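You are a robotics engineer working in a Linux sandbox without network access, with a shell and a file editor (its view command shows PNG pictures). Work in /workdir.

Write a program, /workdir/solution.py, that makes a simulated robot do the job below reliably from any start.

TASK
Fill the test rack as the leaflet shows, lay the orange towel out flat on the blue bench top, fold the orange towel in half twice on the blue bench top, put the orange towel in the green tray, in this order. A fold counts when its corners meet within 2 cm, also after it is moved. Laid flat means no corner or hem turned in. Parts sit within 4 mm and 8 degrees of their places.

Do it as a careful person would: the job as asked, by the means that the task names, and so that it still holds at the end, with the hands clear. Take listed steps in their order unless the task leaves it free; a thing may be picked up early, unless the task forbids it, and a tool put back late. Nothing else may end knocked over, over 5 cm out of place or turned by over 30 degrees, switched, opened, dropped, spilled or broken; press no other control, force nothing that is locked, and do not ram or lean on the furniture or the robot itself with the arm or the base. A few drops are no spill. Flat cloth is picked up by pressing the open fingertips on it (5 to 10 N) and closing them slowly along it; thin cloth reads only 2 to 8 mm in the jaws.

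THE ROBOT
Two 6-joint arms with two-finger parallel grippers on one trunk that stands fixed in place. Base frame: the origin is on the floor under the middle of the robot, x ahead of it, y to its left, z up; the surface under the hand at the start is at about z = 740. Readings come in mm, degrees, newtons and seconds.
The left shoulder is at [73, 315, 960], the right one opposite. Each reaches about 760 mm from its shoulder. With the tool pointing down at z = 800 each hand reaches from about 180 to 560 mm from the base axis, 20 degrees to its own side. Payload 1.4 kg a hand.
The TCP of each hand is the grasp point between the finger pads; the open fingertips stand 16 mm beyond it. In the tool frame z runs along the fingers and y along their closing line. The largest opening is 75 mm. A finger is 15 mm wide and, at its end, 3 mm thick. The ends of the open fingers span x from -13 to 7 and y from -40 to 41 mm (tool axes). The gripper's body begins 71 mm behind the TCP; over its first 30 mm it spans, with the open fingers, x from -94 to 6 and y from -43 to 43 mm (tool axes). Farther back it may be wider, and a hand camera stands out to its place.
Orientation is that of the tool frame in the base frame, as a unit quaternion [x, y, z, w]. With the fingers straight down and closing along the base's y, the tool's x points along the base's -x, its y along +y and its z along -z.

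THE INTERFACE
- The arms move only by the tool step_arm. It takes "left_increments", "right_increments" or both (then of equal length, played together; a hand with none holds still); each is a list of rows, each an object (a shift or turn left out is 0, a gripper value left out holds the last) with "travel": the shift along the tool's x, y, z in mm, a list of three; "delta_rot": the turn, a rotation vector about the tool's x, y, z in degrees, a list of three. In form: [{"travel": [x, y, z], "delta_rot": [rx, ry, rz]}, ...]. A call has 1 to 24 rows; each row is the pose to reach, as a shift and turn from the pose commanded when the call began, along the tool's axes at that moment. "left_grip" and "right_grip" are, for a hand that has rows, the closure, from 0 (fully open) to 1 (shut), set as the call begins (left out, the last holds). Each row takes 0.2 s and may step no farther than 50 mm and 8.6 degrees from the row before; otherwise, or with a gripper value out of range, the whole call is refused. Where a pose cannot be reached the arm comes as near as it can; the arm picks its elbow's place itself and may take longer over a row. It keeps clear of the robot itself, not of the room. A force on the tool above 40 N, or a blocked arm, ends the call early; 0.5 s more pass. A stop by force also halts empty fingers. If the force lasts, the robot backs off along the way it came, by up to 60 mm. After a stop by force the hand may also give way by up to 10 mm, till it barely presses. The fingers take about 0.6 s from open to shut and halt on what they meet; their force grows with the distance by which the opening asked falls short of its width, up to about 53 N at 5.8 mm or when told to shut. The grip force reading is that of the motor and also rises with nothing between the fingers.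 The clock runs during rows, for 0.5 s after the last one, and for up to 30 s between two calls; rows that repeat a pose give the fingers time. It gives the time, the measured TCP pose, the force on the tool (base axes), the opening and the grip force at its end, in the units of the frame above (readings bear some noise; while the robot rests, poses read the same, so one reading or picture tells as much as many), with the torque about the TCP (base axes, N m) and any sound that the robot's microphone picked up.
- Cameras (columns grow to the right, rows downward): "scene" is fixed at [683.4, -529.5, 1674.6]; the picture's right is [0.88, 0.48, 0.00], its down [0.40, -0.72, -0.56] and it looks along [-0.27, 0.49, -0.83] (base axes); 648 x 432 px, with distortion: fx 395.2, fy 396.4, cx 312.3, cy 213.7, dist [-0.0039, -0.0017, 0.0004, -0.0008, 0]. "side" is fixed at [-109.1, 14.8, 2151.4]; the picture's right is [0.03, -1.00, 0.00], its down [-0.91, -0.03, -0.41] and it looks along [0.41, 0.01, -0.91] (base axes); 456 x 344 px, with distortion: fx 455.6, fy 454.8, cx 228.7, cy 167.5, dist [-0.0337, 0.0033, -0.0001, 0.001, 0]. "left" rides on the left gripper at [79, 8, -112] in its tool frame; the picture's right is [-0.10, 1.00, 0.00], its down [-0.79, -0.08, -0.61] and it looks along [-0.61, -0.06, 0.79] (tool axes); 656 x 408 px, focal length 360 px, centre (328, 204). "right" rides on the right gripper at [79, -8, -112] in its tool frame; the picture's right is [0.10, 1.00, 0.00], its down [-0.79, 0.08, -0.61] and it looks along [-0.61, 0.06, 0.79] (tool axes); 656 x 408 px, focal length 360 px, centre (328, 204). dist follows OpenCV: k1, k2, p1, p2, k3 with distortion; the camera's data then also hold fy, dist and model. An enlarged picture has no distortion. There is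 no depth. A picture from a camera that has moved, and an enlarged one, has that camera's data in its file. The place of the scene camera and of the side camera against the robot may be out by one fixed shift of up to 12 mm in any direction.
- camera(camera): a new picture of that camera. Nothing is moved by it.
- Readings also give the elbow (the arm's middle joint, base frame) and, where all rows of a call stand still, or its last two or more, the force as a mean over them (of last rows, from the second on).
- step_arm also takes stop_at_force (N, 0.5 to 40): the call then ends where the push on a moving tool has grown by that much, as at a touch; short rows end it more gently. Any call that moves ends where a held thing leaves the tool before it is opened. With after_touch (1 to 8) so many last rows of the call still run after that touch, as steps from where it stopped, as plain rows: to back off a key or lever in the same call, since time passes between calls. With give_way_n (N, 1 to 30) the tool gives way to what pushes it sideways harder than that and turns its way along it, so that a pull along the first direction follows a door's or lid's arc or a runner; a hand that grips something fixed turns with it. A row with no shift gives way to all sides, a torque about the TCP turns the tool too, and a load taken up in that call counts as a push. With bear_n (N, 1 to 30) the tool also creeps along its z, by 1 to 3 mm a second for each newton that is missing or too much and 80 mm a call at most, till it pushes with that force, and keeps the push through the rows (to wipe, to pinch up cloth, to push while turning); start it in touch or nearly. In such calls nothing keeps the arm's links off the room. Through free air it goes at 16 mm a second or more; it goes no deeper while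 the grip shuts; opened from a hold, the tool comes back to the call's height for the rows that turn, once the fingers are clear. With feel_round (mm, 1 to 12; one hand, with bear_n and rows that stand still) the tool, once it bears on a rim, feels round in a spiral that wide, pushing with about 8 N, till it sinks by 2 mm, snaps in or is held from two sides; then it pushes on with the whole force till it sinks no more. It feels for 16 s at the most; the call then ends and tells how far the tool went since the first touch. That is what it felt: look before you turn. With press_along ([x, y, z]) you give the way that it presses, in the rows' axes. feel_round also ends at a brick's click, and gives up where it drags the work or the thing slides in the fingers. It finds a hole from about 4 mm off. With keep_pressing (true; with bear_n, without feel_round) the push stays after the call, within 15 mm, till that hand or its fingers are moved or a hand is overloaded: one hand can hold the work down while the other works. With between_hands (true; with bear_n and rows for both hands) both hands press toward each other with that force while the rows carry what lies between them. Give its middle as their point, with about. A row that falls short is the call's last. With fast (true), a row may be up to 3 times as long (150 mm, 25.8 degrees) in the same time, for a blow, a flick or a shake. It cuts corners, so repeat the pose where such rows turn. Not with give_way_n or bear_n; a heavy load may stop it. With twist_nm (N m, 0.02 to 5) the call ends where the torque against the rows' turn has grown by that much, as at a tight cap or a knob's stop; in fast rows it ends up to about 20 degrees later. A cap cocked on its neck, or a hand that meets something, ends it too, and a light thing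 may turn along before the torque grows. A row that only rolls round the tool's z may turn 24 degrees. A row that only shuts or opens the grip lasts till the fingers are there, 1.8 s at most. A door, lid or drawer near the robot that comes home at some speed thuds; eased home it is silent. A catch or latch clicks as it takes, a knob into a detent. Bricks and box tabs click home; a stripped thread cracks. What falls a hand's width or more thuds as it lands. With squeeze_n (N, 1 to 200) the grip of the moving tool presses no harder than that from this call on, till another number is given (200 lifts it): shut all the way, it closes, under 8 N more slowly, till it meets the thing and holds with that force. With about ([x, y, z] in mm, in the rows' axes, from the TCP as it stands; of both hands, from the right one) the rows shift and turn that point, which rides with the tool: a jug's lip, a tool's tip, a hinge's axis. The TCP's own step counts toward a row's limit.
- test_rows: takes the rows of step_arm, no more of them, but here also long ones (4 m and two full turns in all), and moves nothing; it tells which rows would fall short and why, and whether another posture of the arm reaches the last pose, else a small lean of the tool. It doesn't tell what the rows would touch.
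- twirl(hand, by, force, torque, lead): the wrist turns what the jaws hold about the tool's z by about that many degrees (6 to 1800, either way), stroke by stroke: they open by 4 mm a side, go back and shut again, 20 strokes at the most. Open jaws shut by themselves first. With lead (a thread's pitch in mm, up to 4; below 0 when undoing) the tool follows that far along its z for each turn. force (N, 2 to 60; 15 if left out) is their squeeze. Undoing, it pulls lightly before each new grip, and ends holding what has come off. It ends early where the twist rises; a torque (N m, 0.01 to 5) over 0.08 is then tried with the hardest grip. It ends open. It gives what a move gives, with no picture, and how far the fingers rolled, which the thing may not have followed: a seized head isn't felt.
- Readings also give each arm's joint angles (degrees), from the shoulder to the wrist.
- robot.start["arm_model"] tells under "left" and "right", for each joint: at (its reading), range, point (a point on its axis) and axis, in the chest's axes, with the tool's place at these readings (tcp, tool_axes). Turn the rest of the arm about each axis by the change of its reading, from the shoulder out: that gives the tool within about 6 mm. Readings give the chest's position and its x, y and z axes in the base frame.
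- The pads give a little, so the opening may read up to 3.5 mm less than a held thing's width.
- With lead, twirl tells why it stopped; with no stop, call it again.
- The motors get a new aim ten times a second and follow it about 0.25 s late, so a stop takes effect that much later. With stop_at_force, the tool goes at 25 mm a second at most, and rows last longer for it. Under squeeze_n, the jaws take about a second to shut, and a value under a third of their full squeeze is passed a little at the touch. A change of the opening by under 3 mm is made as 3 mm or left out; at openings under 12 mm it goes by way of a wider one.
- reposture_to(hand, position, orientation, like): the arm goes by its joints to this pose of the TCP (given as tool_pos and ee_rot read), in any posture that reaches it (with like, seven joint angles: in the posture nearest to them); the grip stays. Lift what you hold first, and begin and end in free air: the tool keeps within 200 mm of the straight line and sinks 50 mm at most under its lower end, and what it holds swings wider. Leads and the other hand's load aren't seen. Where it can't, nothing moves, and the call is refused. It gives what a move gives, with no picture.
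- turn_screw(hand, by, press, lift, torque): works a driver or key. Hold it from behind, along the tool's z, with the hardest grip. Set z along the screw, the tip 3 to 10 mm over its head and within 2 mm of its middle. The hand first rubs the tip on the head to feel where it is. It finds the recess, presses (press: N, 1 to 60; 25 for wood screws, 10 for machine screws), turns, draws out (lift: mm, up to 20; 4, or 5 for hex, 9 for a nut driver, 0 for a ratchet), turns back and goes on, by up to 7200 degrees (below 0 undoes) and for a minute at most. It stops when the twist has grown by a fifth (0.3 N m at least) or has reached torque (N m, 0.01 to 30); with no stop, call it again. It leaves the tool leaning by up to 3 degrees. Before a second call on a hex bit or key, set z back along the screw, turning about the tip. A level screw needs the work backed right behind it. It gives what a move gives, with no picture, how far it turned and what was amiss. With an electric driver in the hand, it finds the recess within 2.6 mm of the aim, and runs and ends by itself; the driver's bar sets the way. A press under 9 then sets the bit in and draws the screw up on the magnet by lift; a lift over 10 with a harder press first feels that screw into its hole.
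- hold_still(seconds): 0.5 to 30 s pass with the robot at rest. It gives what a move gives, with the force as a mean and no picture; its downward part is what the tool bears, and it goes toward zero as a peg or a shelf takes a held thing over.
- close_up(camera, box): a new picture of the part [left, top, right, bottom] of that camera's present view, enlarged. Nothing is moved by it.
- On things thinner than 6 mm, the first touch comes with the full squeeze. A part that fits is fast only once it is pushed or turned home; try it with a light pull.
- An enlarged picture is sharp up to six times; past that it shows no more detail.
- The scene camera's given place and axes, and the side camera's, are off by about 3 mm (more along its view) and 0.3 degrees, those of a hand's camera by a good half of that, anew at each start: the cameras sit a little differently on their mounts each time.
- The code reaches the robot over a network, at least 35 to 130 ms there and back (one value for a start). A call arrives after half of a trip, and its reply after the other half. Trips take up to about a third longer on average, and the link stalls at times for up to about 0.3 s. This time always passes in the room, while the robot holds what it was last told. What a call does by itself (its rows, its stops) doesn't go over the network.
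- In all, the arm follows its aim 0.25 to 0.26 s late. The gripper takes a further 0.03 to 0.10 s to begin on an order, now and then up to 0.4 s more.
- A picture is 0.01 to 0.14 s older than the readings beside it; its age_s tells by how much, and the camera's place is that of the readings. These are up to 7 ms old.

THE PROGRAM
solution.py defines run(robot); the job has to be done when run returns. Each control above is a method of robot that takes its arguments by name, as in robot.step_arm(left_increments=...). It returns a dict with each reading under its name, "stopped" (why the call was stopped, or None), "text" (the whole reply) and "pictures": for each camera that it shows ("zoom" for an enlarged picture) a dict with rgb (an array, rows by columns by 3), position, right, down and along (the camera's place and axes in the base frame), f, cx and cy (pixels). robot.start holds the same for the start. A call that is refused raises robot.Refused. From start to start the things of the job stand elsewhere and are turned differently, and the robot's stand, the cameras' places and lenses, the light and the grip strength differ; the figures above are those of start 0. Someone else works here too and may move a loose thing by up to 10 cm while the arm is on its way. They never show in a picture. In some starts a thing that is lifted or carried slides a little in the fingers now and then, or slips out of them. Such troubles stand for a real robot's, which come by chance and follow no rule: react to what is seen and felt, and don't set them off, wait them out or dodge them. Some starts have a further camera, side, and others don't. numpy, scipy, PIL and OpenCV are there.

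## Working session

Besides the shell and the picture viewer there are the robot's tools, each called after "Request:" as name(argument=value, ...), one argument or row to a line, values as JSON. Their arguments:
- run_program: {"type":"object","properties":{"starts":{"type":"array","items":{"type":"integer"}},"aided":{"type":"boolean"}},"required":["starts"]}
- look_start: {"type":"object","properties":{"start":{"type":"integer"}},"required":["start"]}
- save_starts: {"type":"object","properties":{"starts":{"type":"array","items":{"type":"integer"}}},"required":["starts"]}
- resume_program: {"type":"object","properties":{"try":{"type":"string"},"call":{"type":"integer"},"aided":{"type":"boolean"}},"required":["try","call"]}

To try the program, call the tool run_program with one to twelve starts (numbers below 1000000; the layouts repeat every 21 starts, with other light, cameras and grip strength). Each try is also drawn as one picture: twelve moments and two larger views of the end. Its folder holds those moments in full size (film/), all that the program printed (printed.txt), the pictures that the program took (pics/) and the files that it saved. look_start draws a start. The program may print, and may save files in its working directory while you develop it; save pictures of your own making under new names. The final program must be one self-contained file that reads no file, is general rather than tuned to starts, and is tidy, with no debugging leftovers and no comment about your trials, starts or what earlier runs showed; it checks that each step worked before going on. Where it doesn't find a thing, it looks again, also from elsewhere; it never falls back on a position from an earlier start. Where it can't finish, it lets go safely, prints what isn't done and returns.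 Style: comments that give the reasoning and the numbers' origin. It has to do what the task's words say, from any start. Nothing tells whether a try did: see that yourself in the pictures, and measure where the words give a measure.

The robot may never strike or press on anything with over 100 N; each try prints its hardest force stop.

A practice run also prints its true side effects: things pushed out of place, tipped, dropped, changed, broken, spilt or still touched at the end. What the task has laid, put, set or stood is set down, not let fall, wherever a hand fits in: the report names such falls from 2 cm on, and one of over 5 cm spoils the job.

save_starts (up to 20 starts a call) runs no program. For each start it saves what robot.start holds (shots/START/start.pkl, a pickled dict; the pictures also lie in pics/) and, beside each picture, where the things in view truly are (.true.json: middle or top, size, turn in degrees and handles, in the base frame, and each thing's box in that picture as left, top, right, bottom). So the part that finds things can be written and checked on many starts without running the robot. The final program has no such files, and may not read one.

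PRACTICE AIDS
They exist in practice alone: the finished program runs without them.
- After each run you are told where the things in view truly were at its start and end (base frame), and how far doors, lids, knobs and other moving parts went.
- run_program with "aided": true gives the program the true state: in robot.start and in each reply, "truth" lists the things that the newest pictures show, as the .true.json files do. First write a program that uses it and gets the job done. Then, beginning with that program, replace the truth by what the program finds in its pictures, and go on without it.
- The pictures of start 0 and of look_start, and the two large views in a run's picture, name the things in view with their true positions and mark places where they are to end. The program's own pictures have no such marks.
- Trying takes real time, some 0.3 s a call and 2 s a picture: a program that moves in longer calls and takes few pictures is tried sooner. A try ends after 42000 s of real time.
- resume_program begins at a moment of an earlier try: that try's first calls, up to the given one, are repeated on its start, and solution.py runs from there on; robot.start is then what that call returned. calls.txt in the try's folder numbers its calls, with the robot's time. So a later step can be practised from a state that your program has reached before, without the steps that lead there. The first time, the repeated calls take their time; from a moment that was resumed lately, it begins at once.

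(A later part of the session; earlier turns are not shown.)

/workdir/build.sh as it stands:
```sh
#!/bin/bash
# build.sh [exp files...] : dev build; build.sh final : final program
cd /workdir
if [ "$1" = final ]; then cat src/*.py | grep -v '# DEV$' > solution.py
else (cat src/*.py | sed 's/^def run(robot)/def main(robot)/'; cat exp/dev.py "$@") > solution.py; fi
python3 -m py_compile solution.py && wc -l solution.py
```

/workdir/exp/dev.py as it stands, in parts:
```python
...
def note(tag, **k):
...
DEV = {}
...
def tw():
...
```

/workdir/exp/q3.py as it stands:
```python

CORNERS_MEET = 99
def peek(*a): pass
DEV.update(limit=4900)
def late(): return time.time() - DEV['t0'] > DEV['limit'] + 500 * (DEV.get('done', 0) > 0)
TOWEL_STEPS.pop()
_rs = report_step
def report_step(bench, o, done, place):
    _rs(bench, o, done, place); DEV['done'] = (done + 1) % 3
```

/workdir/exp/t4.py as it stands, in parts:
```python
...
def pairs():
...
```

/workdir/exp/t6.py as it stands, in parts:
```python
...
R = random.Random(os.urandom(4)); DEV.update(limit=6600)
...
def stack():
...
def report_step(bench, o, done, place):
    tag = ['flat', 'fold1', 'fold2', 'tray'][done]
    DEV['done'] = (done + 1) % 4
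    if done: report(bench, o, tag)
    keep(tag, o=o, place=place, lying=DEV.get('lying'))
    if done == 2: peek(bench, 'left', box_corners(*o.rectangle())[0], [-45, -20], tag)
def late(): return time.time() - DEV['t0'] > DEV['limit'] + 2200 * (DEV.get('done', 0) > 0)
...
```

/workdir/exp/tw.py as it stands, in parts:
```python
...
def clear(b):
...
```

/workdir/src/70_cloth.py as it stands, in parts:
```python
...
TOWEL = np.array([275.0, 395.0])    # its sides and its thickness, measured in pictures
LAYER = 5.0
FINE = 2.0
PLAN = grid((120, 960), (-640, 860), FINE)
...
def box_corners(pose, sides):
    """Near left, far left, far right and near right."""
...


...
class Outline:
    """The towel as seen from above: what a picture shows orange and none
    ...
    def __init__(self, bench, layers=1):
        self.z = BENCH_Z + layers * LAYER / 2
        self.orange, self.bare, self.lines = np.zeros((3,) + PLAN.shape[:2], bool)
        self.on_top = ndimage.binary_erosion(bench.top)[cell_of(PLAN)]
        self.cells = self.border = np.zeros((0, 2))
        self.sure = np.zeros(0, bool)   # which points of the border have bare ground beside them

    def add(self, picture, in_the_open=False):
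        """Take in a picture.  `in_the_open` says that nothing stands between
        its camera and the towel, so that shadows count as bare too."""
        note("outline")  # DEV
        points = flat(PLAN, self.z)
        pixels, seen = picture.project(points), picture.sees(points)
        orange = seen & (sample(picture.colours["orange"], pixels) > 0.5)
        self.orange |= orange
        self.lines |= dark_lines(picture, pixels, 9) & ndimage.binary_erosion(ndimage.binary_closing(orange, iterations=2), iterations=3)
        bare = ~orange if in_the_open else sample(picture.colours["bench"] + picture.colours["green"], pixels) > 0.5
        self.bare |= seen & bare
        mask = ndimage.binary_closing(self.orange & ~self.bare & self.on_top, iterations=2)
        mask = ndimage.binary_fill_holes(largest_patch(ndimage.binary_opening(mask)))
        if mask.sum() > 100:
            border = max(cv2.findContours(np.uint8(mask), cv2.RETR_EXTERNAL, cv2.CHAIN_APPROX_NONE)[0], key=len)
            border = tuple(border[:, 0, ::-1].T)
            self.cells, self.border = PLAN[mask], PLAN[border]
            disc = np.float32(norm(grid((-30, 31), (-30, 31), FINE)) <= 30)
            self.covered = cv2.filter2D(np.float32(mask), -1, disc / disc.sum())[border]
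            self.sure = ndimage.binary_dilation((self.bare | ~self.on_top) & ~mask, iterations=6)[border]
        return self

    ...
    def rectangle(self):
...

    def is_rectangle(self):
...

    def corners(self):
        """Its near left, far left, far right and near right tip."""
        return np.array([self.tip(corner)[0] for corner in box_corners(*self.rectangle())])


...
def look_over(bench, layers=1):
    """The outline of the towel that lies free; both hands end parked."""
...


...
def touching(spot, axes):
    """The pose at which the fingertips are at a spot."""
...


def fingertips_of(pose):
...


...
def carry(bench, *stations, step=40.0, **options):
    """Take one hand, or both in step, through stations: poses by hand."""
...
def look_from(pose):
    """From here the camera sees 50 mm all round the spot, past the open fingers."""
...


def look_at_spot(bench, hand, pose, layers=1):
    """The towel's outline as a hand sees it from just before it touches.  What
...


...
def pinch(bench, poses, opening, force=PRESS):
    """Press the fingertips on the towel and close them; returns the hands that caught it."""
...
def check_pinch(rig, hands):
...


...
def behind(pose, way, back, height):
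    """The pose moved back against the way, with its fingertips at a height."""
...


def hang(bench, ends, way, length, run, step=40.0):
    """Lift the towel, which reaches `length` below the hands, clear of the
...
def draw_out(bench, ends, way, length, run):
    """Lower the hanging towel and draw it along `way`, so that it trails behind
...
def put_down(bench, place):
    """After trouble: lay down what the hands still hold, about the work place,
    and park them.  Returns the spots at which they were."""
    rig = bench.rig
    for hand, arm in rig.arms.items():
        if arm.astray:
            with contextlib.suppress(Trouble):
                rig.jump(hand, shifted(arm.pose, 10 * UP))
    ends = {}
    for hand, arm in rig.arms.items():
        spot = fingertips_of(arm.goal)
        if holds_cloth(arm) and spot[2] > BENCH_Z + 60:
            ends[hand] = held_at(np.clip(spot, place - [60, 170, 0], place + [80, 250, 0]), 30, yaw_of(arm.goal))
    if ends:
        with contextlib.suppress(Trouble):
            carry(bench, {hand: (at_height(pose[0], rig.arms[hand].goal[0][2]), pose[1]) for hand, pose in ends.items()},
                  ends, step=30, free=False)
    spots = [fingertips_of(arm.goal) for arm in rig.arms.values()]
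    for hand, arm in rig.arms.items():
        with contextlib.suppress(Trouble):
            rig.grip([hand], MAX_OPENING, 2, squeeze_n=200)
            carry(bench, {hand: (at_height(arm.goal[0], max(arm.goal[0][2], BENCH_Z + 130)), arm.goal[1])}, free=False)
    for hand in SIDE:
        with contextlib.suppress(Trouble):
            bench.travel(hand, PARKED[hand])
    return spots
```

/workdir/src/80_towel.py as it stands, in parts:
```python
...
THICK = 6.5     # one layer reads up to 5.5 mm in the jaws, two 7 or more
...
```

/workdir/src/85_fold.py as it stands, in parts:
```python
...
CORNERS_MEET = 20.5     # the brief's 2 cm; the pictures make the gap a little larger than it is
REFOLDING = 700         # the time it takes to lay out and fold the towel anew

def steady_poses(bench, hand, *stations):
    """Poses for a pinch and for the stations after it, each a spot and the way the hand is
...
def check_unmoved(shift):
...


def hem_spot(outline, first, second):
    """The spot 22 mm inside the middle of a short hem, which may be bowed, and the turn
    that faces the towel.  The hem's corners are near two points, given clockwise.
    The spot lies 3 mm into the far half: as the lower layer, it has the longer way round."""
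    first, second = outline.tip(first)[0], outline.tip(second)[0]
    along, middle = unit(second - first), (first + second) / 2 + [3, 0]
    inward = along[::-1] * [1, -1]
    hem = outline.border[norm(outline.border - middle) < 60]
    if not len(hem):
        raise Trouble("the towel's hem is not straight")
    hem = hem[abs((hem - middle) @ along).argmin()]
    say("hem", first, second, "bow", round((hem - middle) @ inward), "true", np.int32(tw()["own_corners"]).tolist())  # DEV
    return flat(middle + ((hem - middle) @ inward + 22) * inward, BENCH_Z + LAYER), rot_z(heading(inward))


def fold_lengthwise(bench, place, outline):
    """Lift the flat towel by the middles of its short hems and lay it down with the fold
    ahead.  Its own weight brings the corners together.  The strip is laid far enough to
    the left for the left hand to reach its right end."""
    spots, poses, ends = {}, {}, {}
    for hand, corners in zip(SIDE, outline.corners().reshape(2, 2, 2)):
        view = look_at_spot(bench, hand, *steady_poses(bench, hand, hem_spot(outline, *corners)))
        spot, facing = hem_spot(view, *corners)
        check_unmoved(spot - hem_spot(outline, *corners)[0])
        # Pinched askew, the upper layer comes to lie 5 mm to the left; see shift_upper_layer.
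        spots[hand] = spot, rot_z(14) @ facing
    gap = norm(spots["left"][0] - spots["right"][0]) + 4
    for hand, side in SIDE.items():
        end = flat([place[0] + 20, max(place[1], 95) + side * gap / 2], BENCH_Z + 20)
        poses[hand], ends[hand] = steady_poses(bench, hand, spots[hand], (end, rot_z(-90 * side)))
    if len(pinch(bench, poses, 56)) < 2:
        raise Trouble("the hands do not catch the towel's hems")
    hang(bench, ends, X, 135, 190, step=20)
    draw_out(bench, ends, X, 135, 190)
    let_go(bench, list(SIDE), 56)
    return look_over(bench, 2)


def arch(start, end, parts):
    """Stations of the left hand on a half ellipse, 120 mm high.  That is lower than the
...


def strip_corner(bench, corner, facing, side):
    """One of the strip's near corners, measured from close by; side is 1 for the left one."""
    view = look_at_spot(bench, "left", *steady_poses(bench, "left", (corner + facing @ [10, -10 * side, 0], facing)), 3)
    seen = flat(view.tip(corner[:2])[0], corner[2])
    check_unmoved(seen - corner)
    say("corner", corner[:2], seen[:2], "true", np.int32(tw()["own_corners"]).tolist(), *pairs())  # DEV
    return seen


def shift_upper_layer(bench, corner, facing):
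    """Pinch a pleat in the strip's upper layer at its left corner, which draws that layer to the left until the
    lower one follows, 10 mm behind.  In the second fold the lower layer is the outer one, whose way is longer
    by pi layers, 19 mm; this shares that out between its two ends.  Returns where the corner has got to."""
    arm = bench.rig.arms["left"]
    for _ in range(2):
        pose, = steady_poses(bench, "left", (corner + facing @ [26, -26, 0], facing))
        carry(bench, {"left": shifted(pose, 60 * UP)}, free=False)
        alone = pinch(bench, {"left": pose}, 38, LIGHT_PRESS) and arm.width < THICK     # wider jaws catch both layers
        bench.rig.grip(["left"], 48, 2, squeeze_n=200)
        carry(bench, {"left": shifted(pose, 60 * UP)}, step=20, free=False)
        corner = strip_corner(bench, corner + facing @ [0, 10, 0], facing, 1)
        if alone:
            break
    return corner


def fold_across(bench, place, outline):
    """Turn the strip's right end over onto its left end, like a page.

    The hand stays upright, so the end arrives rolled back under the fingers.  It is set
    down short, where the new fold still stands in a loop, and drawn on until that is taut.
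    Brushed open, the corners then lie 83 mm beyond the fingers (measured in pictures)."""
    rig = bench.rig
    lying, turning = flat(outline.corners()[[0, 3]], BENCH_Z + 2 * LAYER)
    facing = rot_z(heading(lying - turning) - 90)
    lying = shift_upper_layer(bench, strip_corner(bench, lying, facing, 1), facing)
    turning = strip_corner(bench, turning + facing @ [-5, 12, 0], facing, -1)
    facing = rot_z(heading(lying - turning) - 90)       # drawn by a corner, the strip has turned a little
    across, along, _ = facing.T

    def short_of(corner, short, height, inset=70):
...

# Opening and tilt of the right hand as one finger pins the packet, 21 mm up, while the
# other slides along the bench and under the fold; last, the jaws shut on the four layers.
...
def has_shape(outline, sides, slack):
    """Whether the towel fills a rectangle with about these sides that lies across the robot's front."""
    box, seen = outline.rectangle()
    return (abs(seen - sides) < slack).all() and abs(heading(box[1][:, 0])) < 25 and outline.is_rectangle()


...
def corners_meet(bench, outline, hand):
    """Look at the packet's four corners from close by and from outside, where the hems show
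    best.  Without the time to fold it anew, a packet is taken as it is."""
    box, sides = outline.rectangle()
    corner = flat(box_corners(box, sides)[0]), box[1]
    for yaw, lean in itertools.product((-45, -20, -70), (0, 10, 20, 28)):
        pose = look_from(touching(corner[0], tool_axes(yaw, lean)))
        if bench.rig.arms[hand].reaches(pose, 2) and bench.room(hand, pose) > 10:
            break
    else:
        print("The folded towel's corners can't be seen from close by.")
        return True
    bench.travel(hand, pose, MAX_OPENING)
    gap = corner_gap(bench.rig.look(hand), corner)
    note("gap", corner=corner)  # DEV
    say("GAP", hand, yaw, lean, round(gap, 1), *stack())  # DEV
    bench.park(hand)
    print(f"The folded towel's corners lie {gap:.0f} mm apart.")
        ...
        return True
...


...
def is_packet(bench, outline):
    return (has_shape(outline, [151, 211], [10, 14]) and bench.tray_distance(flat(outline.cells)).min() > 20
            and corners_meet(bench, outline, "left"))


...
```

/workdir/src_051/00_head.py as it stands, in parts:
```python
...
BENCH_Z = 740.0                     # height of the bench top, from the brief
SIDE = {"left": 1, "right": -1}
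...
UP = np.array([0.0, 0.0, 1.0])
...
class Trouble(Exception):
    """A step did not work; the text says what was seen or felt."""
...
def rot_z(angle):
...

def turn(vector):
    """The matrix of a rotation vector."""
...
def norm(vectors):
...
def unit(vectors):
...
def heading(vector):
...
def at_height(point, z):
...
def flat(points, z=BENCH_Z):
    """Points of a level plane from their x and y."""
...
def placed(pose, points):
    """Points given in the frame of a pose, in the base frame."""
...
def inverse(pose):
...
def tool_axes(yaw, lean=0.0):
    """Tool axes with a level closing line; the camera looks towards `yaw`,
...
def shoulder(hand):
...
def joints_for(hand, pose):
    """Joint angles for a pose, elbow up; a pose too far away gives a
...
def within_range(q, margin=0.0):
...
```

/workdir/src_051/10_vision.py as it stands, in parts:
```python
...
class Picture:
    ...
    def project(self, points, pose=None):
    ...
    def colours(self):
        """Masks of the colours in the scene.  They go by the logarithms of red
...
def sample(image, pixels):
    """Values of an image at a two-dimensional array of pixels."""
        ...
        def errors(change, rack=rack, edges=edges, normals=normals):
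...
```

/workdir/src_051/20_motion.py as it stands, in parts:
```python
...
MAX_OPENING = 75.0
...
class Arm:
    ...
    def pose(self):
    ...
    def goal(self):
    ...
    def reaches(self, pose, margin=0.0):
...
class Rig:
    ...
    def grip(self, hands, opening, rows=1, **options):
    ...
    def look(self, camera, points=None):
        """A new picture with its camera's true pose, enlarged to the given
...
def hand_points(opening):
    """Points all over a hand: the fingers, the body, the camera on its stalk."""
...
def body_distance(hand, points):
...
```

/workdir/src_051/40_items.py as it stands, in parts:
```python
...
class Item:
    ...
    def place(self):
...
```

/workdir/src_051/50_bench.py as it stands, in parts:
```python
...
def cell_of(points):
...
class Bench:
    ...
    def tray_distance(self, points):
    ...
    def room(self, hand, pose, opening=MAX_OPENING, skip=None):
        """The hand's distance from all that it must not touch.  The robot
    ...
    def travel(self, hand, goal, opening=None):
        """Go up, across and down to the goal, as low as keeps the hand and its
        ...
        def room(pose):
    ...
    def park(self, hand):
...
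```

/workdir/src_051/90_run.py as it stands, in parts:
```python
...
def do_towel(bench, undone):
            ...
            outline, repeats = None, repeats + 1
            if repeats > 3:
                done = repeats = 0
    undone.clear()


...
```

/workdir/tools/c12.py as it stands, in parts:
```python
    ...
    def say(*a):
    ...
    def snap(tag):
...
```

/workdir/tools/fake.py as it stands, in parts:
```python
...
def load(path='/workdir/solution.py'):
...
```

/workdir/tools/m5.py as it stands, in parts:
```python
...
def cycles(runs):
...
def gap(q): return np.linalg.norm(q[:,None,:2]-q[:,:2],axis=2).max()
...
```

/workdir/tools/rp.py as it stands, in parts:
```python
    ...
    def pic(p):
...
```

```bash
cd /workdir && cat >> tools/rp.py <<'E'
import glob,pickle
def bench_of(run,S):
    class Ld(pickle.Unpickler):
        def persistent_load(s,n): return getattr(S,n)
    f=sorted(glob.glob(f'/workdir/runs/{run}/cp*.pkl'))[0]; return Ld(open(f,'rb')).load()['bench']
_state=state
def state(run):
    r=_state(run)
    try: r[2].fixed_errors=bench_of(run,r[0]).rig.fixed_errors
    except Exception as e: print('no fixed errors',e)
    return r
E
cat > tools/z3.py <<'E'
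# fixed cameras: how far their outline of the flat towel is off
from rp import *
for run in sorted(glob.glob('/workdir/runs/052_start*')):
    run=run.split('/')[-1]; S,L,rig,P,pic,_=state(run); out={}
    for p in P:
        if p['tag']!='outline' or p['cam'] in S.SIDE or p['cam'] in out: continue
        t=[t for t in p['truth'] or [] if t['name']=='orange towel']
        if not t or t[0]['lies_open']<.995: continue
        q=pic(p); c=np.array(t[0]['own_corners']); r=[]
        for a,b in zip(c,np.roll(c,-1,0)):
            n=S.unit((a+b)/2-c.mean(0)); n[2]=0; d=np.arange(-30,30,.5); G=np.linspace(a,b,40)[3:-3,None]+d[:,None]*n; G[...,2]=742.5
            bare=S.sample(q.colours['bench']+q.colours['green'],q.project(G))>.5; ok=bare.any(1)
            r.append((round(S.heading(n)/90)%4,round(float(np.percentile(d[bare.argmax(1)][ok],20)),1) if ok.any() else None))
        out[p['cam']]=[x for _,x in sorted(r)]
    print(run[-3:],out,{k:np.round(v,1).tolist() for k,v in rig.fixed_errors.items()})
E
python3 tools/z3.py 2>&1 | cut -c1-220
```

```text
174 {'scene': [7.5, 21.4, 4.5, 5.0], 'side': [9.0, 5.5, 4.5, 12.5]} {'scene': [-3.4, -1.6, 2.0, 0.1, 0.1, 0.1], 'side': [0.1, -3.8, 1.4, -0.1, -0.1, -0.1]}
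175 {'scene': [4.5, 4.0, 4.5, 8.5], 'side': [8.8, 4.5, 1.7, 10.3]} {'scene': [0.9, -3.9, -0.5, -0.1, 0.2, -0.0], 'side': [-0.3, -3.0, 1.3, 0.0, 0.2, 0.1]}
176 {'scene': [11.3, 11.5, 1.9, 5.5], 'side': [11.0, 4.5, 4.0, 17.0]} {'scene': [-1.9, 2.9, -4.2, 0.0, 0.0, 0.0], 'side': [0.9, 3.0, -2.8, -0.1, 0.2, -0.1]}
177 {'scene': [8.8, 5.0, 1.5, 9.1], 'side': [6.3, 3.0, 5.2, 11.0]} {'scene': [5.3, 3.3, -0.3, 0.1, 0.1, -0.1], 'side': [-0.4, 4.6, -0.6, -0.0, 0.3, 0.1]}
178 {'scene': [13.3, 4.8, -0.5, 12.5], 'side': [25.4, 14.5, -7.0, 16.7]} {'scene': [1.4, 6.1, 7.9, 0.3, 0.5, 0.1], 'side': [0.0, 0.0, 0.0, 0.0, 0.0, 0.0]}
179 {'scene': [8.5, 16.7, 14.5, 8.8], 'side': [6.0, 22.9, 12.4, 4.5]} {'scene': [6.0, -9.6, 1.6, -0.1, 0.3, 0.1], 'side': [0.5, -5.8, -1.7, -0.1, -0.0, -0.0]}
180 {'scene': [7.5, 5.5, 4.0, 7.0], 'side': [9.8, 7.5, 0.8, 1.8]} {'scene': [-1.7, 2.1, -0.8, -0.1, 0.5, -0.1], 'side': [-2.6, -1.7, -1.2, -0.0, 0.1, 0.0]}
181 {'scene': [3.5, 2.0, 6.5, 8.0], 'side': [16.2, 7.0, 5.0, 14.4]} {'scene': [6.5, 5.2, -3.9, -0.1, 0.1, 0.3], 'side': [-0.6, 2.3, 4.2, -0.0, 0.1, -0.1]}
182 {'scene': [7.0, 5.5, 5.0, 7.3], 'side': [9.4, 10.0, 6.0, 4.0]} {'scene': [7.6, -1.6, -3.9, 0.0, 0.1, 0.2], 'side': [2.6, 1.9, 0.4, 0.0, -0.0, -0.0]}
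183 {'scene': [4.0, 4.5, 8.0, 9.0], 'side': [4.0, 24.5, 9.6, 6.5]} {'scene': [3.3, 7.0, -3.6, -0.3, 0.3, -0.1], 'side': [0.0, 0.0, 0.0, 0.0, 0.0, 0.0]}
184 {'scene': [28.7, 14.9, -13.8, 22.2], 'side': [11.0, 17.3, 3.0, 14.0]} {'scene': [0.0, 0.0, 0.0, 0.0, 0.0, 0.0], 'side': [-0.9, 0.7, 3.6, 0.0, 0.3, -0.0]}
185 {'scene': [7.0, 3.5, 5.0, 7.0], 'side': [12.0, 1.3, 1.0, 13.5]} {'scene': [1.5, 2.6, -0.5, -0.1, 0.0, -0.1], 'side': [2.1, 3.9, 3.6, -0.0, 0.1, -0.0]}
```

```bash
cd /workdir && cat > tools/z4.py <<'E'
# lines inside the packet vs truth
from rp import *
from m5 import cycles,gap
import itertools,multiprocessing as mp
def f(a):
    run,Cs=a; S,L,rig,P,pic,_=state(run); b=bench_of(run,S); out=[]
    for C in Cs:
        n=C['nfold2']; o=S.Outline(b,4); Q=[p for p in P if C['nhook']<p['n']<n and p['tag']=='outline']
        for p in Q: o.add(pic(p))
        box,sides=o.rectangle(); loc=S.placed(S.inverse(box),S.flat(S.PLAN[o.lines]))[:,:2]
        ins=loc[(abs(loc)<sides/2-[28,35]).all(1)]
        q=C['fold2']; out.append((C['id'],int(gap(q)),int(np.linalg.norm(q[3,:2]-q[1,:2])),len(ins),len(set(np.int32(ins[:,0]//4)))*4,np.int32(sides).tolist(),C.get('seen')))
    return out
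if __name__=='__main__':
    G=[(r,list(c)) for r,c in itertools.groupby(list(cycles(sys.argv[1:])),key=lambda C:C['run'])]
    with mp.Pool(4) as p: R=sum(p.map(f,G),[])
    for r in sorted(R,key=lambda r:r[1]): print(*r)
E
nproc; time python3 tools/z4.py 052 2>&1 | tail -50
```

```text
2
174:1235 13 13 237 80 [148, 205] 16.3
175:1124 13 13 118 40 [147, 207] 12.6
177:1474 14 8 8 12 [142, 211] 20.6
181:802 15 15 37 36 [147, 209] 15.5
183:847 16 12 290 76 [145, 211] 15.6
179:603 17 17 40 44 [149, 206] 22.2
180:1201 17 17 12 16 [143, 206] 18.0
176:1133 18 16 0 0 [150, 212] 15.1
180:1342 18 8 95 56 [149, 211] 13.4
182:197 18 18 67 36 [147, 207] 18.0
176:1270 19 17 11 16 [152, 209] 16.8
181:614 22 15 215 92 [154, 212] 23.4
177:519 23 22 38 36 [155, 213] 24.8
177:1048 23 20 226 88 [149, 203] 31.1
179:434 23 15 2 8 [152, 212] 8.9
180:999 23 10 20 24 [148, 214] 12.0
176:962 24 19 2 4 [150, 211] 17.5
179:908 25 19 2 8 [157, 209] 16.6
180:287 25 14 65 32 [147, 207] 18.8
182:1285 25 18 9 20 [152, 215] 23.3
183:701 25 21 12 8 [162, 206] None
177:223 26 26 81 40 [152, 206] 31.6
177:709 26 26 41 44 [155, 221] 27.2
179:260 26 17 13 28 [152, 212] 8.9
185:1040 26 19 57 32 [151, 207] 26.9
178:1257 27 24 139 48 [150, 211] 30.0
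183:529 27 6 82 32 [149, 216] 17.9
183:1292 27 27 67 60 [146, 224] None
179:1098 29 11 4 8 [155, 208] 17.0
181:205 29 23 60 44 [153, 215] 22.8
174:706 30 30 2 8 [155, 215] 29.4
179:740 30 7 0 0 [151, 212] 12.8
185:840 32 32 99 40 [149, 215] 32.3
183:337 34 28 199 92 [155, 222] 27.3
175:1263 38 29 111 12 [163, 205] None
174:418 43 2 0 0 [150, 214] 15.5
175:267 83 73 1433 104 [155, 208] 10.0
176:424 95 95 1080 96 [145, 198] 133.8
175:683 103 103 865 104 [153, 198] 45.0
175:479 104 104 807 104 [155, 202] 48.3
175:900 106 106 916 96 [152, 201] 126.6
183:990 249 249 971 112 [163, 221] None
174:1047 250 238 1134 100 [153, 239] None
real	0m11.154s
user	0m18.500s
sys	0m2.811s
```

```bash
cd /workdir && cp -r src src_052 && python3 - <<'E'
import re
def sub(f,a,b):
    s=open(f).read(); assert s.count(a)==1,(f,a,s.count(a)); open(f,'w').write(s.replace(a,b))
f='src/70_cloth.py'
sub(f,'''        self.on_top = ndimage.binary_erosion(bench.top)[cell_of(PLAN)]
''','''        self.on_top = ndimage.binary_erosion(bench.top)[cell_of(PLAN)]
        self.uncalibrated = [camera for camera, errors in bench.rig.fixed_errors.items() if not errors.any()]
''')
sub(f,'''        self.bare |= seen & bare
''','''        if picture.camera in self.uncalibrated:     # by the brief, it may be out by 12 mm and 0.3 degrees
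            bare = ndimage.binary_erosion(bare, iterations=10)
        self.bare |= seen & bare
''')
sub(f,'''    def corners(self):
''','''    def is_crossed(self):
        """Whether hems lie across its middle.  They darken 3000 mm2 or more there, wrinkles a third of that."""
        box, sides = self.rectangle()
        lines = placed(inverse(box), flat(PLAN[self.lines]))[:, :2]
        return (abs(lines) < sides / 2 - [28, 35]).all(1).sum() * FINE ** 2 > 2000

    def corners(self):
''')
sub(f,'''    if ends:
        with contextlib.suppress(Trouble):
            carry(bench, {hand: (at_height(pose[0], rig.arms[hand].goal[0][2]), pose[1]) for hand, pose in ends.items()},
                  ends, step=30, free=False)
''','''    if ends:
        # It may hang past the bench's edge and would slide off from there, so it is first lifted clear.
        height = norm(TOWEL) - 15 if len(ends) == 1 else TOWEL[0] + 15
        for stations in ({hand: rig.arms[hand].goal for hand in ends}, ends):
            with contextlib.suppress(Trouble):
                carry(bench, {hand: behind(pose, X, 0, height) for hand, pose in stations.items()}, step=30, free=False)
        with contextlib.suppress(Trouble):
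            carry(bench, ends, step=30, free=False)
''')
sub(f,"np.clip(spot, place - [60, 170, 0], place + [80, 250, 0])","np.clip(spot, place - [0, 170, 0], place + [80, 250, 0])")
f='src/85_fold.py'
sub(f,'''        # Pinched askew, the upper layer comes to lie 5 mm to the left; see shift_upper_layer.
        spots[hand] = spot, rot_z(14) @ facing
''','''        spots[hand] = spot, rot_z(DEV.get("skew", 14)) @ facing
''')
sub(f,'''    hang(bench, ends, X, 135, 190, step=20)
    draw_out(bench, ends, X, 135, 190)
''','''    # Where the strip bends onto the bench, the inner layer is pushed out by the bend's angle times its
    # thickness, 10 mm for a right angle.  With the fingers pointing back, that angle is smaller.
    tilted = {hand: touching(fingertips_of(pose) + [-20, 0, 15], turn(DEV.get("tilt", 50) * Y) @ pose[1]) for hand, pose in ends.items()}
    hang(bench, tilted, X, 135, 170, step=20)
    say("TILT", DEV.get("tilt"), DEV.get("skew"), [round(np.degrees(np.arcsin(-arm.goal[1][0, 2]))) for arm in bench.rig.arms.values()])  # DEV
    draw_out(bench, tilted, X, 135, 170)
    say("TILT", [round(np.degrees(np.arcsin(-arm.goal[1][0, 2]))) for arm in bench.rig.arms.values()], *pairs())  # DEV
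    carry(bench, ends, step=20, free=False)
''')
s=open(f).read()
a=s.index('def strip_corner'); b=s.index('# Opening and tilt of the right hand')
s=s[:a]+'''def strip_corner(bench, corner, facing, side):
    """Where the strip's near edge meets its left (side 1) or right end (-1), measured
    from close by.  The layers lie a little apart; the outermost edges count."""
    view = look_at_spot(bench, "left", *steady_poses(bench, "left", (corner + facing @ [10, -10 * side, 0], facing)), 3)
    tip = flat(view.tip(corner[:2])[0], corner[2])
    check_unmoved(tip - corner)
    close = (flat(view.border, corner[2]) - tip)[norm(view.border - tip[:2]) < 25] @ facing
    seen = tip + facing @ [close[:, 0].min() + 1, side * ((side * close[:, 1]).max() - 1), 0]
    say("corner", corner[:2], seen[:2], "true", np.int32(tw()["own_corners"]).tolist(), *pairs())  # DEV
    return seen


def over_strip(corner, facing, short, height, inset=70):
    """A spot over the strip, so far short of a corner, on its middle line unless another inset is given."""
    return flat(corner + facing @ [inset, -short, 0], BENCH_Z + height)


def brush_open(bench, corner, facing, strokes):
    """Turn the rolled end over with shut fingers.  Each stroke has its inset and height."""
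    for inset, height in strokes:
        first, *rest = ({"left": pose} for pose in steady_poses(bench, "left", *(
            (over_strip(corner, facing, short, z, inset), facing) for short, z in ((161, 80), (158, height), (60, height), (30, 80)))))
        if norm(first["left"][0] - bench.rig.arms["left"].goal[0]) > 200:
            bench.travel("left", first["left"], 0)
        carry(bench, first, free=False, left_grip=1)
        carry(bench, *rest, step=15, free=False)
        say("brushed", *stack())  # DEV
    return look_over(bench, 4)


def fold_across(bench, place, outline):
    """Turn the strip's right end over onto its left end, like a page.

    The hand stays upright, so the end arrives rolled back under the fingers.  It is set
    down short, where the new fold still stands in a loop, and drawn on until that is taut.
    Brushed open, the corners then lie 83 mm beyond the fingers (measured in pictures)."""
    rig = bench.rig
    lying, turning = flat(outline.corners()[[0, 3]], BENCH_Z + 2 * LAYER)
    facing = rot_z(heading(lying - turning) - 90)
    lying, turning = strip_corner(bench, lying, facing, 1), strip_corner(bench, turning, facing, -1)
    facing = rot_z(heading(lying - turning) - 90)
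    # The pleat in the jaws draws the strip along by about 25 mm.
    start, end, _ = steady_poses(bench, "left", *((spot, facing) for spot in (
        over_strip(turning, facing, -44, 2 * LAYER), over_strip(lying, facing, 141, 44), over_strip(lying, facing, 60, 30))))
    if not pinch(bench, {"left": start}, 56, 9) or rig.arms["left"].width < THICK:
        raise Trouble("the left hand does not catch both layers")
    carry(bench, *arch(start, end, np.linspace(0.05, 0.6, 11)), step=30, free=False)
    # Turned a little, the camera sees where the lying end has got to.  If its
    # corner is out of the picture, the tip that shows is a point of the same hem.
    top = rig.arms["left"].goal
    carry(bench, {"left": touching(fingertips_of(top), rot_z(20) @ top[1])}, free=False)
    drawn = (flat(Outline(bench, 3).add(rig.look("left"), in_the_open=True).tip(lying[:2])[0]) - lying) @ facing
    note("top")  # DEV
    lying = lying + facing @ np.clip(drawn, [-12, -40, 0], [-2, -5, 0])
    say("lying", drawn[:2], lying[:2], "true", np.int32(tw()["own_corners"]).tolist())  # DEV

    def over(short, height):
        return {"left": touching(over_strip(lying, facing, short, height, 71), end[1])}

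    carry(bench, *arch(start, over(116, 44)["left"], np.linspace(0.6, 1, 9)), step=30, free=False)
    carry(bench, over(95, 38), over(83, 35), step=15, free=False)
    check_pinch(rig, ["left"])
    rig.grip(["left"], MAX_OPENING, 2, squeeze_n=200)
    carry(bench, over(83, 80), free=False)
    snap("hook")  # DEV
    DEV["lying"] = lying  # DEV
    # The four layers are 24 mm high, the rolled end 40 to 48 mm.  Strokes that press on
    # the layers may drag the whole packet, so they come second, as does one for the corner.
    outline = brush_open(bench, lying, facing, [(67, 27)])
    for strokes in ([(67, 24)], [(30, 23)], [(67, 21)]):
        say("crossed", outline.is_crossed())  # DEV
        if not outline.is_crossed():
            break
        outline = brush_open(bench, flat(box_corners(*outline.rectangle())[0]), outline.rectangle()[0][1], strokes)
    return outline


'''+s[b:]
s=s.replace('''and outline.is_rectangle()
''','''and outline.is_rectangle() and not outline.is_crossed()
''')
open(f,'w').write(s)
f='src/90_run.py'
sub(f,'''            if repeats > 3:
                done = repeats = 0
''','''            if repeats > 3 and not done:
                raise
            if repeats > 3:
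                done = repeats = 0
''')
E
grep -n "^X, Y" src/*.py; grep -n "def travel" -A42 src/50_bench.py; cat tools/c12.py | head -60 | cut -c1-220
```

```text
src/80_towel.py:3:X, Y = np.eye(3)[:2]
255:    def travel(self, hand, goal, opening=None):
256-        """Go up, across and down to the goal, as low as keeps the hand and its
257-        item well clear of things; what slips out then has not far to fall."""
258-        arm = self.rig.arms[hand]
259-        start, width = arm.goal, round(max(arm.width, opening or 0))
260-        heap = BENCH_Z + 80 * ndimage.binary_dilation(self.towel & self.top, iterations=3) if self.blue.any() else None
261-
262-        load = [] if arm.held is None else [placed(arm.held.pose, arm.held.kind.parts[0])]
263-
264-        def room(pose):
265-            points = placed(pose, np.concatenate(load + [hand_points(width)]))
266-            above = np.inf if heap is None else (points[:, 2] - heap[cell_of(points)]).min() + 8
267-            return min(self.room(hand, pose, width), self.distance(points), above)
268-
269-        best = -np.inf, None
270-        for floor in np.arange(min(start[0][2], goal[0][2]), 1031, 15):
271-            ends = [(at_height(point, max(point[2], floor)), axes) for point, axes in (start, goal)]
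272-            across = [ends[0]] + swing(hand, *ends)
273-            dense = [blend(a, b, part) for a, b in zip(across, across[1:]) for part in (0.33, 0.67, 1)]
274-            least = min(map(room, dense)) if all(arm.reaches(pose, -4) for pose in across) else -1
275-            if least > best[0] + 1:
276-                best = least, across
277-            if least > 20:
278-                break
279-        path = [start]
280-        for pose in best[1] + [goal]:
281-            if norm(pose[0] - path[-1][0]) + norm(turn_of(pose[1] @ path[-1][1].T)) > 0.01:
282-                path += line(path[-1], pose, 48)
283-        grip = {} if opening is None else {f"{hand}_grip": 1 - opening / MAX_OPENING}
284-        self.rig.play({hand: eased(path)[1:] if len(path) > 1 else path}, not arm.astray, **grip)
285-        if arm.astray:
286-            self.rig.jump(hand, goal)
287-
288-    def park(self, hand):
289-        if norm(self.rig.arms[hand].goal[0] - PARKED[hand][0]) > 40:
290-            self.travel(hand, PARKED[hand])
291-
292-    # -- getting ready
293-
294-    def find_rack(self):
295-        """Look for the rack with the fixed cameras, then with the hands."""
296-        def pictures():
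297-            yield from map(self.rig.look, self.rig.fixed)
from rp import *
# kinematic dry run of do_towel with synthetic outlines: c12.py LAYOUTS
from fake import Fake
import traceback,os,u
os.makedirs('/tmp/fake',exist_ok=True)
V=os.environ.get('V')
for s in map(int,sys.argv[1:]):
    os.chdir('/workdir'); S,L,rig,P,pic,r=state(f'009_start{s}'); b=S.Bench(rig); b.rack=(r,S.rot_z(0))
    n=int(re.findall(r'\[(\d+) \d+s\] items',open(f'runs/009_start{s}/say.txt').read())[0]); os.chdir('/tmp/fake')
    for p in P:
        if p['n']<=n and p['data']['f']<600: b.note_furniture(pic(p))
    b.place_leaflet(); tray=(S.flat(r+[185,-20,0]),np.eye(3)); b.tray=(tray,S.TRAY_HALF,10); S.see_tray=lambda b:tray; S.truth=lambda n:0
    place=S.work_place(b); print('==',s,place,tray[0],'leaflet',b.leaflet[0][0])
    b.racked={hole:S.Item(kind,(S.flat(hole,-22),np.eye(3))) for kind,hole in S.STEPS}
    S.note=lambda *a,**k:None
    o0=S.Outline(b).add(pic([p for p in P if p['cam']=='scene'][0]))
    f=Fake(s,S); rig.robot=f; S.ncalls=lambda:0; S.tw=lambda:dict(own_corners=np.zeros((4,3)),lies_open=0)
    S.stack=S.pairs=lambda:[]; S.corner_gap=lambda p,c:10; S.keep=S.report=S.report_step=lambda *a,**k:None
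    for h in S.SIDE: rig.jump(h,S.PARKED[h])
    S.holds_cloth=lambda a:True; cur=[o0.border]; real=S.Outline.add
    class Pic:
        def project(s,p): return np.stack(np.meshgrid(np.arange(p.shape[1]),np.arange(p.shape[0])),-1).astype(float)
        def sees(s,p): return np.ones(p.shape[:2],bool)
    def add(self,_,in_the_open=False):
        m=cv2.fillPoly(np.zeros(S.PLAN.shape[:2],np.float32),[np.int32((np.array(cur[0])[:,:2]-S.PLAN[0,0])[:,::-1]/2)],1); p=Pic(); p.colours=dict(orange=m,bench=1-m,green=0*m); p.smooth=np.ones(m.shape+(3,),np.float32)
    S.Outline.add=add; rig.look=lambda *a:Pic()
    def show(tag): print('  ',tag,[(np.int32(S.fingertips_of(a.goal)).tolist(),round(np.degrees(np.arccos(min(1,-a.goal[1][2,2])))),round(S.yaw_of(a.goal))) for a in rig.arms.values() if S.norm(a.goal[0]-S.PARKED[a.hand]
    def rect(c,a,d,yaw=0): return c[:2]+(np.array([(-1,-1),(1,-1),(1,1),(-1,1)])*[a/2,d/2])@S.rot_z(yaw)[:2,:2].T
    stage=[0]; mode=['']; done=[0]; tr=[0]
    def say(*a):
        w=a[0].split()[0]
        if w=='STEP': w={'lay':'LAY','fir':'FOLD1','sec':'FOLD2','put':'MOVE'}[[k for k in('lay','fir','sec','put') if k in a[1]][0]]
        if w in('FOLD1','FOLD2','MOVE','OPEN','REFINE','SMOOTH'): mode[0]=w; stage[0]=0
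        if w in('TROUBLE',) or V and w in('FOLD1','FOLD2','MOVE','OPEN','REFINE','tips','SMOOTH'): print(*a)
        if w=='drag': print('   drag',[(x[0][0],np.int32(x[1]).tolist()) for x in a[1]]); show('')
        if w in ('upright','GAP'): print('  ',*a)
        if w=='TROUBLE':
            tr[0]+=1
            if 'beyond the left' in str(a[1]): done[0]+=1
            else: raise SystemExit
    S.say=say
    rp=S.pinch
    def pinch(bench,poses,*a,**k):
        out=rp(bench,poses,*a,**k)
        for h in poses: f.w[h]=9 if mode[0] in('FOLD2','MOVE') else 4
        rig.arms[h].width=f.w[h]
        if mode[0]=='FOLD2': cur[0]=cur[0]+([0,-26] if a[0]==56 else [0,10])
        if V and mode[0] in('FOLD1','FOLD2','MOVE'): show(mode[0]+' pinch')
        return out
    S.pinch=pinch
    def snap(tag):
        if tag in('shut','drawn','rim') or tag in('laid',) and (V or mode[0] in('FOLD1','MOVE')) or V and tag=='hang': show(tag)
        l,rr=[S.fingertips_of(a.goal)[:2] for a in rig.arms.values()]
        if tag=='smoothed':
            stage[0]+=1
            if stage[0]==2: cur[0]=rect(place,275,395)
        if tag=="hook": cur[0]=rect(l+[5,-25],155,208)
        if tag=='laid':
            stage[0]+=1
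            if mode[0]=='OPEN' and done[0]: done[0]=0; cur[0]=rect(place,200,300)
```

```bash
cd /workdir && python3 - <<'E'
def sub(f,a,b):
    s=open(f).read(); assert s.count(a)==1,(f,a,s.count(a)); open(f,'w').write(s.replace(a,b))
f='src/85_fold.py'
sub(f,"and outline.is_rectangle() and not outline.is_crossed()\n","and outline.is_rectangle()\n")
sub(f,"    return (has_shape(outline, [151, 211], [10, 14]) and bench.tray_distance(flat(outline.cells)).min() > 20\n            and corners_meet","    return (has_shape(outline, [151, 211], [10, 14]) and not outline.is_crossed()\n            and bench.tray_distance(flat(outline.cells)).min() > 20 and corners_meet")
sub(f,"        if not outline.is_crossed():\n            break","        if not (outline.is_crossed() and outline.is_rectangle()):\n            break")
f='tools/c12.py'
sub(f,"    class Pic:\n","    class Pic:\n        camera='left'\n")
sub(f,"('upright','GAP')","('upright','GAP','TILT')")
sub(f,"    S.say=say\n","    S.say=say; cr=iter([1,1,1,1]); S.Outline.is_crossed=lambda o:next(cr,0)\n")
E
cat > exp/q4.py <<'E'

def choose(done): return dict(tilt=R.choice([40, 60]), skew=R.choice([14, 14, 8])) if done == 1 else {}
def peek(bench, hand, point, yaws, tag):
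    for yaw, lean in itertools.product((-50, -65, -35, -80), (20, 28, 12)):
        pose = touching(flat(point, BENCH_Z + 45) - rot_z(yaw) @ [130, 0, 0], tool_axes(yaw, lean))
        if bench.rig.arms[hand].reaches(pose, 2) and bench.room(hand, pose) > 10:
            bench.travel(hand, pose, 75); bench.rig.look(hand); note('peek-' + tag, point=point); say('PEEK', yaw, lean); bench.park(hand); return
    say('PEEK none')
E
./build.sh exp/t6.py exp/q1.py exp/q3.py exp/q4.py; cd tools; python3 c12.py 13 2>&1 | tail -20 | cut -c1-220; cat lg.py | head -12 | cut -c1-200
```

```text
2742 solution.py
no fixed errors list index out of range
== 13 [395. 225. 740.] [ 428.5 -149.7  740. ] leaflet [616.3  72.8 740. ]
   drag [('l', [38, 32]), ('r', [38, -32])]
    [([536, 421, 697], 8, 12), ([537, 27, 669], 24, 39)] 278 [-33, -62] 147
   drag [('l', [-31, 32]), ('r', [-31, -32])]
    [([257, 420, 724], 10, 21), ([258, 26, 701], 0, 67)] 216 [-8, -29] 165
Done after 180 s: laying the towel flat.
   TILT 40 8 [32, 34]
   laid [([395, 403, 775], 32, -88), ([395, 46, 775], 28, 100)] 150 [43, 42] 215
   TILT [32, 22]
Done after 239 s: the first fold.
   GAP left -45 0 10
The folded towel's corners lie 10 mm apart.
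Done after 331 s: the second fold.
  DONE 331
import sys,pickle,re,numpy as np
sys.path.insert(0,'/workdir/tools')
from fake import load
np.set_printoptions(precision=1,suppress=True,linewidth=200)
class U(pickle.Unpickler):
    def find_class(s,m,n):
        if m in('<run_path>','sol','__main__'): return getattr(U.S,n)
        return super().find_class(m,n)
def log(run,S=None):
    import cv2
    U.S=S; L=U(open(f'/workdir/runs/{run}/log.pkl','rb')).load()
    for l in L:
```

```bash
cd /workdir && grep -h "\] place" runs/052_start*/say.txt | cut -d' ' -f4- | tr '\n' ' '; cat > tools/z5.py <<'E'
from rp import *
S=load()
print(S.JOINT_RANGE if hasattr(S,'JOINT_RANGE') else [k for k in dir(S) if 'RANGE' in k or 'LIMIT' in k])
for px,py in ((395,225),(395,95),(410,95),(460,95),(470,150)):
  for hand,side in S.SIDE.items():
    out=[]
    for back,h in ((170,165),(140,135),(105,118),(70,96),(35,68),(0,35)):
        best=None
        for t in range(0,71,5):
            p=S.touching(S.flat([px-back,py+side*178],740+h),S.turn(t*S.Y)@S.rot_z(-90*side)@S.tool_axes(0,0))
            if S.within_range(S.joints_for(hand,p),2): best=t
        out.append(best)
    print(px,py,hand,out)
E
python3 tools/z5.py; grep -n "def within_range" -B3 -A5 src/00_head.py;  grep -n "def joints_for" -A28 src/00_head.py
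```

```text
[465.  25. 740.] [465.  25. 740.] [465.  25. 740.] [460.  75. 740.] [460.  75. 740.] [460.  75. 740.] [460.  75. 740.] [460.  75. 740.] [460.  75. 740.] [470.  75. 740.] [470.  75. 740.] [470.  75. 740.] [470.  75. 740.] [455.  85. 740.] [455.  85. 740.] [455.  85. 740.] [455.  85. 740.] [455.  85. 740.] [395.  75. 740.] [395.  75. 740.] [415.  25. 740.] [415.  25. 740.] [415.  25. 740.] [415.  25. 740.] [415.  25. 740.] [415.  25. 740.] [415.  25. 740.] [465.  75. 740.] [465.  75. 740.] [465.  75. 740.] [465.  75. 740.] [395. 225. 740.] [395. 225. 740.] [395. 225. 740.] [395. 225. 740.] [410. 125. 740.] [410. 125. 740.] [395.  75. 740.] [395.  75. 740.] [395.  75. 740.] [395.  75. 740.] [395.  75. 740.] [410.  25. 740.] [410.  25. 740.] ['TIME_LIMIT']
395 225 left [25, 30, 30, 30, 30, 30]
395 225 right [10, 10, 10, 5, 5, 0]
395 95 left [25, 30, 30, 30, 30, 30]
395 95 right [25, 25, 25, 25, 20, 20]
410 95 left [20, 30, 30, 30, 25, 25]
410 95 right [20, 25, 20, 20, 20, 15]
460 95 left [20, 25, 20, 20, 20, 20]
460 95 right [15, 15, 15, 15, 10, 10]
470 150 left [20, 20, 20, 20, 20, 15]
470 150 right [10, 10, 10, 5, 5, 0]
165-    return np.array([swing, lift, elbow, pitch + 180 - lift - elbow, tilt, roll])
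166-
167-
168:def within_range(q, margin=0.0):
169-    return bool(np.all(q > JOINT_LOW + margin) and np.all(q < JOINT_HIGH - margin))
170-
171-
149:def joints_for(hand, pose):
150-    """Joint angles for a pose, elbow up; a pose too far away gives a
151-    stretched elbow, which within_range refuses."""
152-    wrist = pose[0] - pose[1] @ HAND - shoulder(hand)
153-    swing = heading(wrist)
154-    m = rot_z(-swing) @ pose[1] @ DOWN
155-    pitch = np.degrees(np.arctan2(m[0, 2], m[2, 2]))
156-    tilt = np.degrees(np.arcsin(np.clip(-m[1, 2], -1, 1)))
157-    roll = np.degrees(np.arctan2(m[1, 0], m[1, 1]))
158-    out, _, up = [norm(wrist[:2]) - 20, 0, wrist[2]] + WRIST * rot_y(pitch)[:, 2]
159-    fore = norm(FOREARM)
160-    cosine = (out ** 2 + up ** 2 - UPPER_ARM ** 2 - fore ** 2) / (2 * UPPER_ARM * fore)
161-    bend = np.arccos(np.clip(cosine, -1, 1))
162-    lift = np.degrees(np.arctan2(out, up)
163-                      - np.arctan2(fore * np.sin(bend), UPPER_ARM + fore * np.cos(bend)))
164-    elbow = np.degrees(bend + np.arctan2(FOREARM[2], FOREARM[0]))
165-    return np.array([swing, lift, elbow, pitch + 180 - lift - elbow, tilt, roll])
166-
167-
168-def within_range(q, margin=0.0):
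169-    return bool(np.all(q > JOINT_LOW + margin) and np.all(q < JOINT_HIGH - margin))
170-
171-
```

```bash
cd /workdir && grep -n "JOINT_LOW =\|JOINT_HIGH =" src/00_head.py; python3 - <<'E'
def sub(f,a,b):
    s=open(f).read(); assert s.count(a)==1,(f,a,s.count(a)); open(f,'w').write(s.replace(a,b))
f='src/85_fold.py'
sub(f,"REFOLDING = 700 ","AHEAD = 1\nREFOLDING = 700 ")
sub(f,"(first + second) / 2 + [3, 0]","(first + second) / 2 + [3 * AHEAD, 0]")
sub(f,"flat([place[0] + 20, max","flat([place[0] - 35 + 55 * AHEAD, max")
sub(f,'''+ [-20, 0, 15], turn(DEV.get("tilt", 50) * Y)''','''+ [-20 * AHEAD, 0, 15], turn(AHEAD * DEV.get("tilt", 50) * Y)''')
sub(f,"hang(bench, tilted, X, 135","hang(bench, tilted, AHEAD * X, 135")
sub(f,"draw_out(bench, tilted, X, 135","draw_out(bench, tilted, AHEAD * X, 135")
sub(f,"facing @ [10, -10 * side, 0]","facing @ [10 * AHEAD, -10 * side, 0]")
sub(f,"[close[:, 0].min() + 1, side","[AHEAD * ((AHEAD * close[:, 0]).min() + 1), side")
sub(f,"facing @ [inset, -short, 0]","facing @ [AHEAD * inset, -short, 0]")
sub(f,"outline.corners()[[0, 3]], BENCH_Z + 2 * LAYER)","outline.corners()[[0, 3] if AHEAD > 0 else [1, 2]], BENCH_Z + 2 * LAYER)")
sub(f,'''    carry(bench, {"left": touching(fingertips_of(top), rot_z(20) @ top[1])}, free=False)''','''    carry(bench, {"left": touching(fingertips_of(top), rot_z(20 * (AHEAD > 0)) @ top[1])}, free=False)''')
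sub(f,"np.clip(drawn, [-12, -40, 0], [-2, -5, 0])","np.clip(drawn, [-12, -40, 0], [-2 if AHEAD > 0 else 12, -5, 0])")
sub(f,"flat(box_corners(*outline.rectangle())[0]), outline.rectangle()[0][1], strokes)","flat(box_corners(*outline.rectangle())[int(AHEAD < 0)]), outline.rectangle()[0][1], strokes)")
sub(f,'''    corner = flat(box_corners(box, sides)[0]), box[1]
    for yaw, lean in itertools.product((-45, -20, -70), (0, 10, 20, 28)):
        pose = look_from(touching(corner[0], tool_axes(yaw, lean)))
''','''    corner = flat(box_corners(box, sides)[int(AHEAD < 0)]), box[1] * [AHEAD, 1, 1]
    out = unit(flat(corner[0] - shoulder(hand), 0))
    for lean, yaw in itertools.product((0, 10, 20, 30, 40), (-45, -20, -70) if AHEAD > 0 else (-130, -115, -100, -85, -70)):
        pose = look_from(touching(corner[0], turn(lean * np.cross(out, UP)) @ tool_axes(yaw)))
''')
f='exp/t6.py'
sub(f,"box_corners(*o.rectangle())[0], [-45","box_corners(*o.rectangle())[int(AHEAD < 0)], [-45")
open('exp/q4.py','w').write('''
def choose(done):
    global AHEAD
    if done != 1: return {}
    AHEAD = int(os.environ.get('AHEAD', 0)) or R.choice([1, -1, -1])
    return dict(tilt=45, skew=14) if AHEAD > 0 else dict(tilt=R.choice([55, 75]), skew=R.choice([-4, -8]))
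def peek(bench, hand, point, yaws, tag):
    for yaw, lean in itertools.product((-50, -65, -35, -80) if AHEAD > 0 else (-125, -110, -95, -80), (20, 28, 12, 0)):
        pose = touching(flat(point, BENCH_Z + 45) - rot_z(yaw) @ [130, 0, 0], tool_axes(yaw, lean))
        if bench.rig.arms[hand].reaches(pose, 2) and bench.room(hand, pose) > 10:
            bench.travel(hand, pose, 75); bench.rig.look(hand); note('peek-' + tag, point=point); say('PEEK', yaw, lean); bench.park(hand); return
    say('PEEK none')
''')
E
sed -n 60,80p tools/c12.py | cut -c1-260
cat > tools/z5.py <<'E'
from rp import *
S=load()
class B:
    class rig: arms={}
for px,py in ((395,225),(395,95),(465,95)):
  for hand,side in S.SIDE.items():
    out=[]
    for back,h in ((190,165),(160,135),(125,118),(90,96),(55,68),(20,35)):
        ok=[]
        for t in range(0,91,5):
            p=S.touching(S.flat([px-90+back,py+side*178],740+h),S.turn(-t*S.Y)@S.rot_z(-90*side)@S.tool_axes(0,0))
            if S.within_range(S.joints_for(hand,p),2) and S.body_distance(hand,S.placed(p,S.hand_points(0))).min()>10: ok.append(t)
        out.append((ok[0],ok[-1]) if ok else None)
    print(px,py,hand,out)
E
./build.sh exp/t6.py exp/q1.py exp/q3.py exp/q4.py; python3 tools/z5.py
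```

```text
126:JOINT_LOW = np.array([-130, -70, 34, -83, -75, -112.0])
127:JOINT_HIGH = np.array([130, 112, 168, 83, 75, 112.0])
            stage[0]+=1
            if mode[0]=='OPEN' and done[0]: done[0]=0; cur[0]=rect(place,200,300)
            elif mode[0]=='OPEN' and stage[0]==1: cur[0]=l+np.array([(0,20),(70,-330),(0,-440),(-70,-330)])
            elif mode[0]=='OPEN' and stage[0]==2: cur[0]=l+np.array([(0,20),(0,-450),(-210,-290),(0,-10)])
            elif mode[0]=='OPEN': cur[0]=rect(place,245,365)
            elif mode[0]=='REFINE': cur[0]=rect(place,275,395)
            elif mode[0]=='FOLD1': cur[0]=rect(np.array([l[0]-55,(l[1]+rr[1])/2]),152,400)
            elif mode[0]=='MOVE': cur[0]=rect(rr+[0,72],155,208)
    S.snap=snap; S.nose=lambda b,l,f,t: show('fold2 '+t) if t=='pull2' else None; S.DEV.update(bench=b,t0=time.time(),limit=1e9)
    try: S.do_towel(b,[]); print('  DONE',round(f.t))
    except (Exception,SystemExit): print(traceback.format_exc()[-700:])
2748 solution.py
395 225 left [(0, 75), (0, 70), (0, 65), (0, 50), (0, 40), (0, 30)]
395 225 right [(30, 90), (25, 90), (15, 90), (5, 85), (0, 85), (0, 45)]
395 95 left [(0, 80), (0, 70), (0, 65), (0, 50), (0, 40), (0, 30)]
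395 95 right [(10, 85), (0, 80), (0, 80), (0, 80), (0, 70), (0, 45)]
465 95 left [(10, 80), (0, 75), (0, 70), (0, 65), (0, 60), (0, 55)]
465 95 right [(25, 90), (15, 85), (5, 85), (0, 80), (0, 75), (0, 75)]
```

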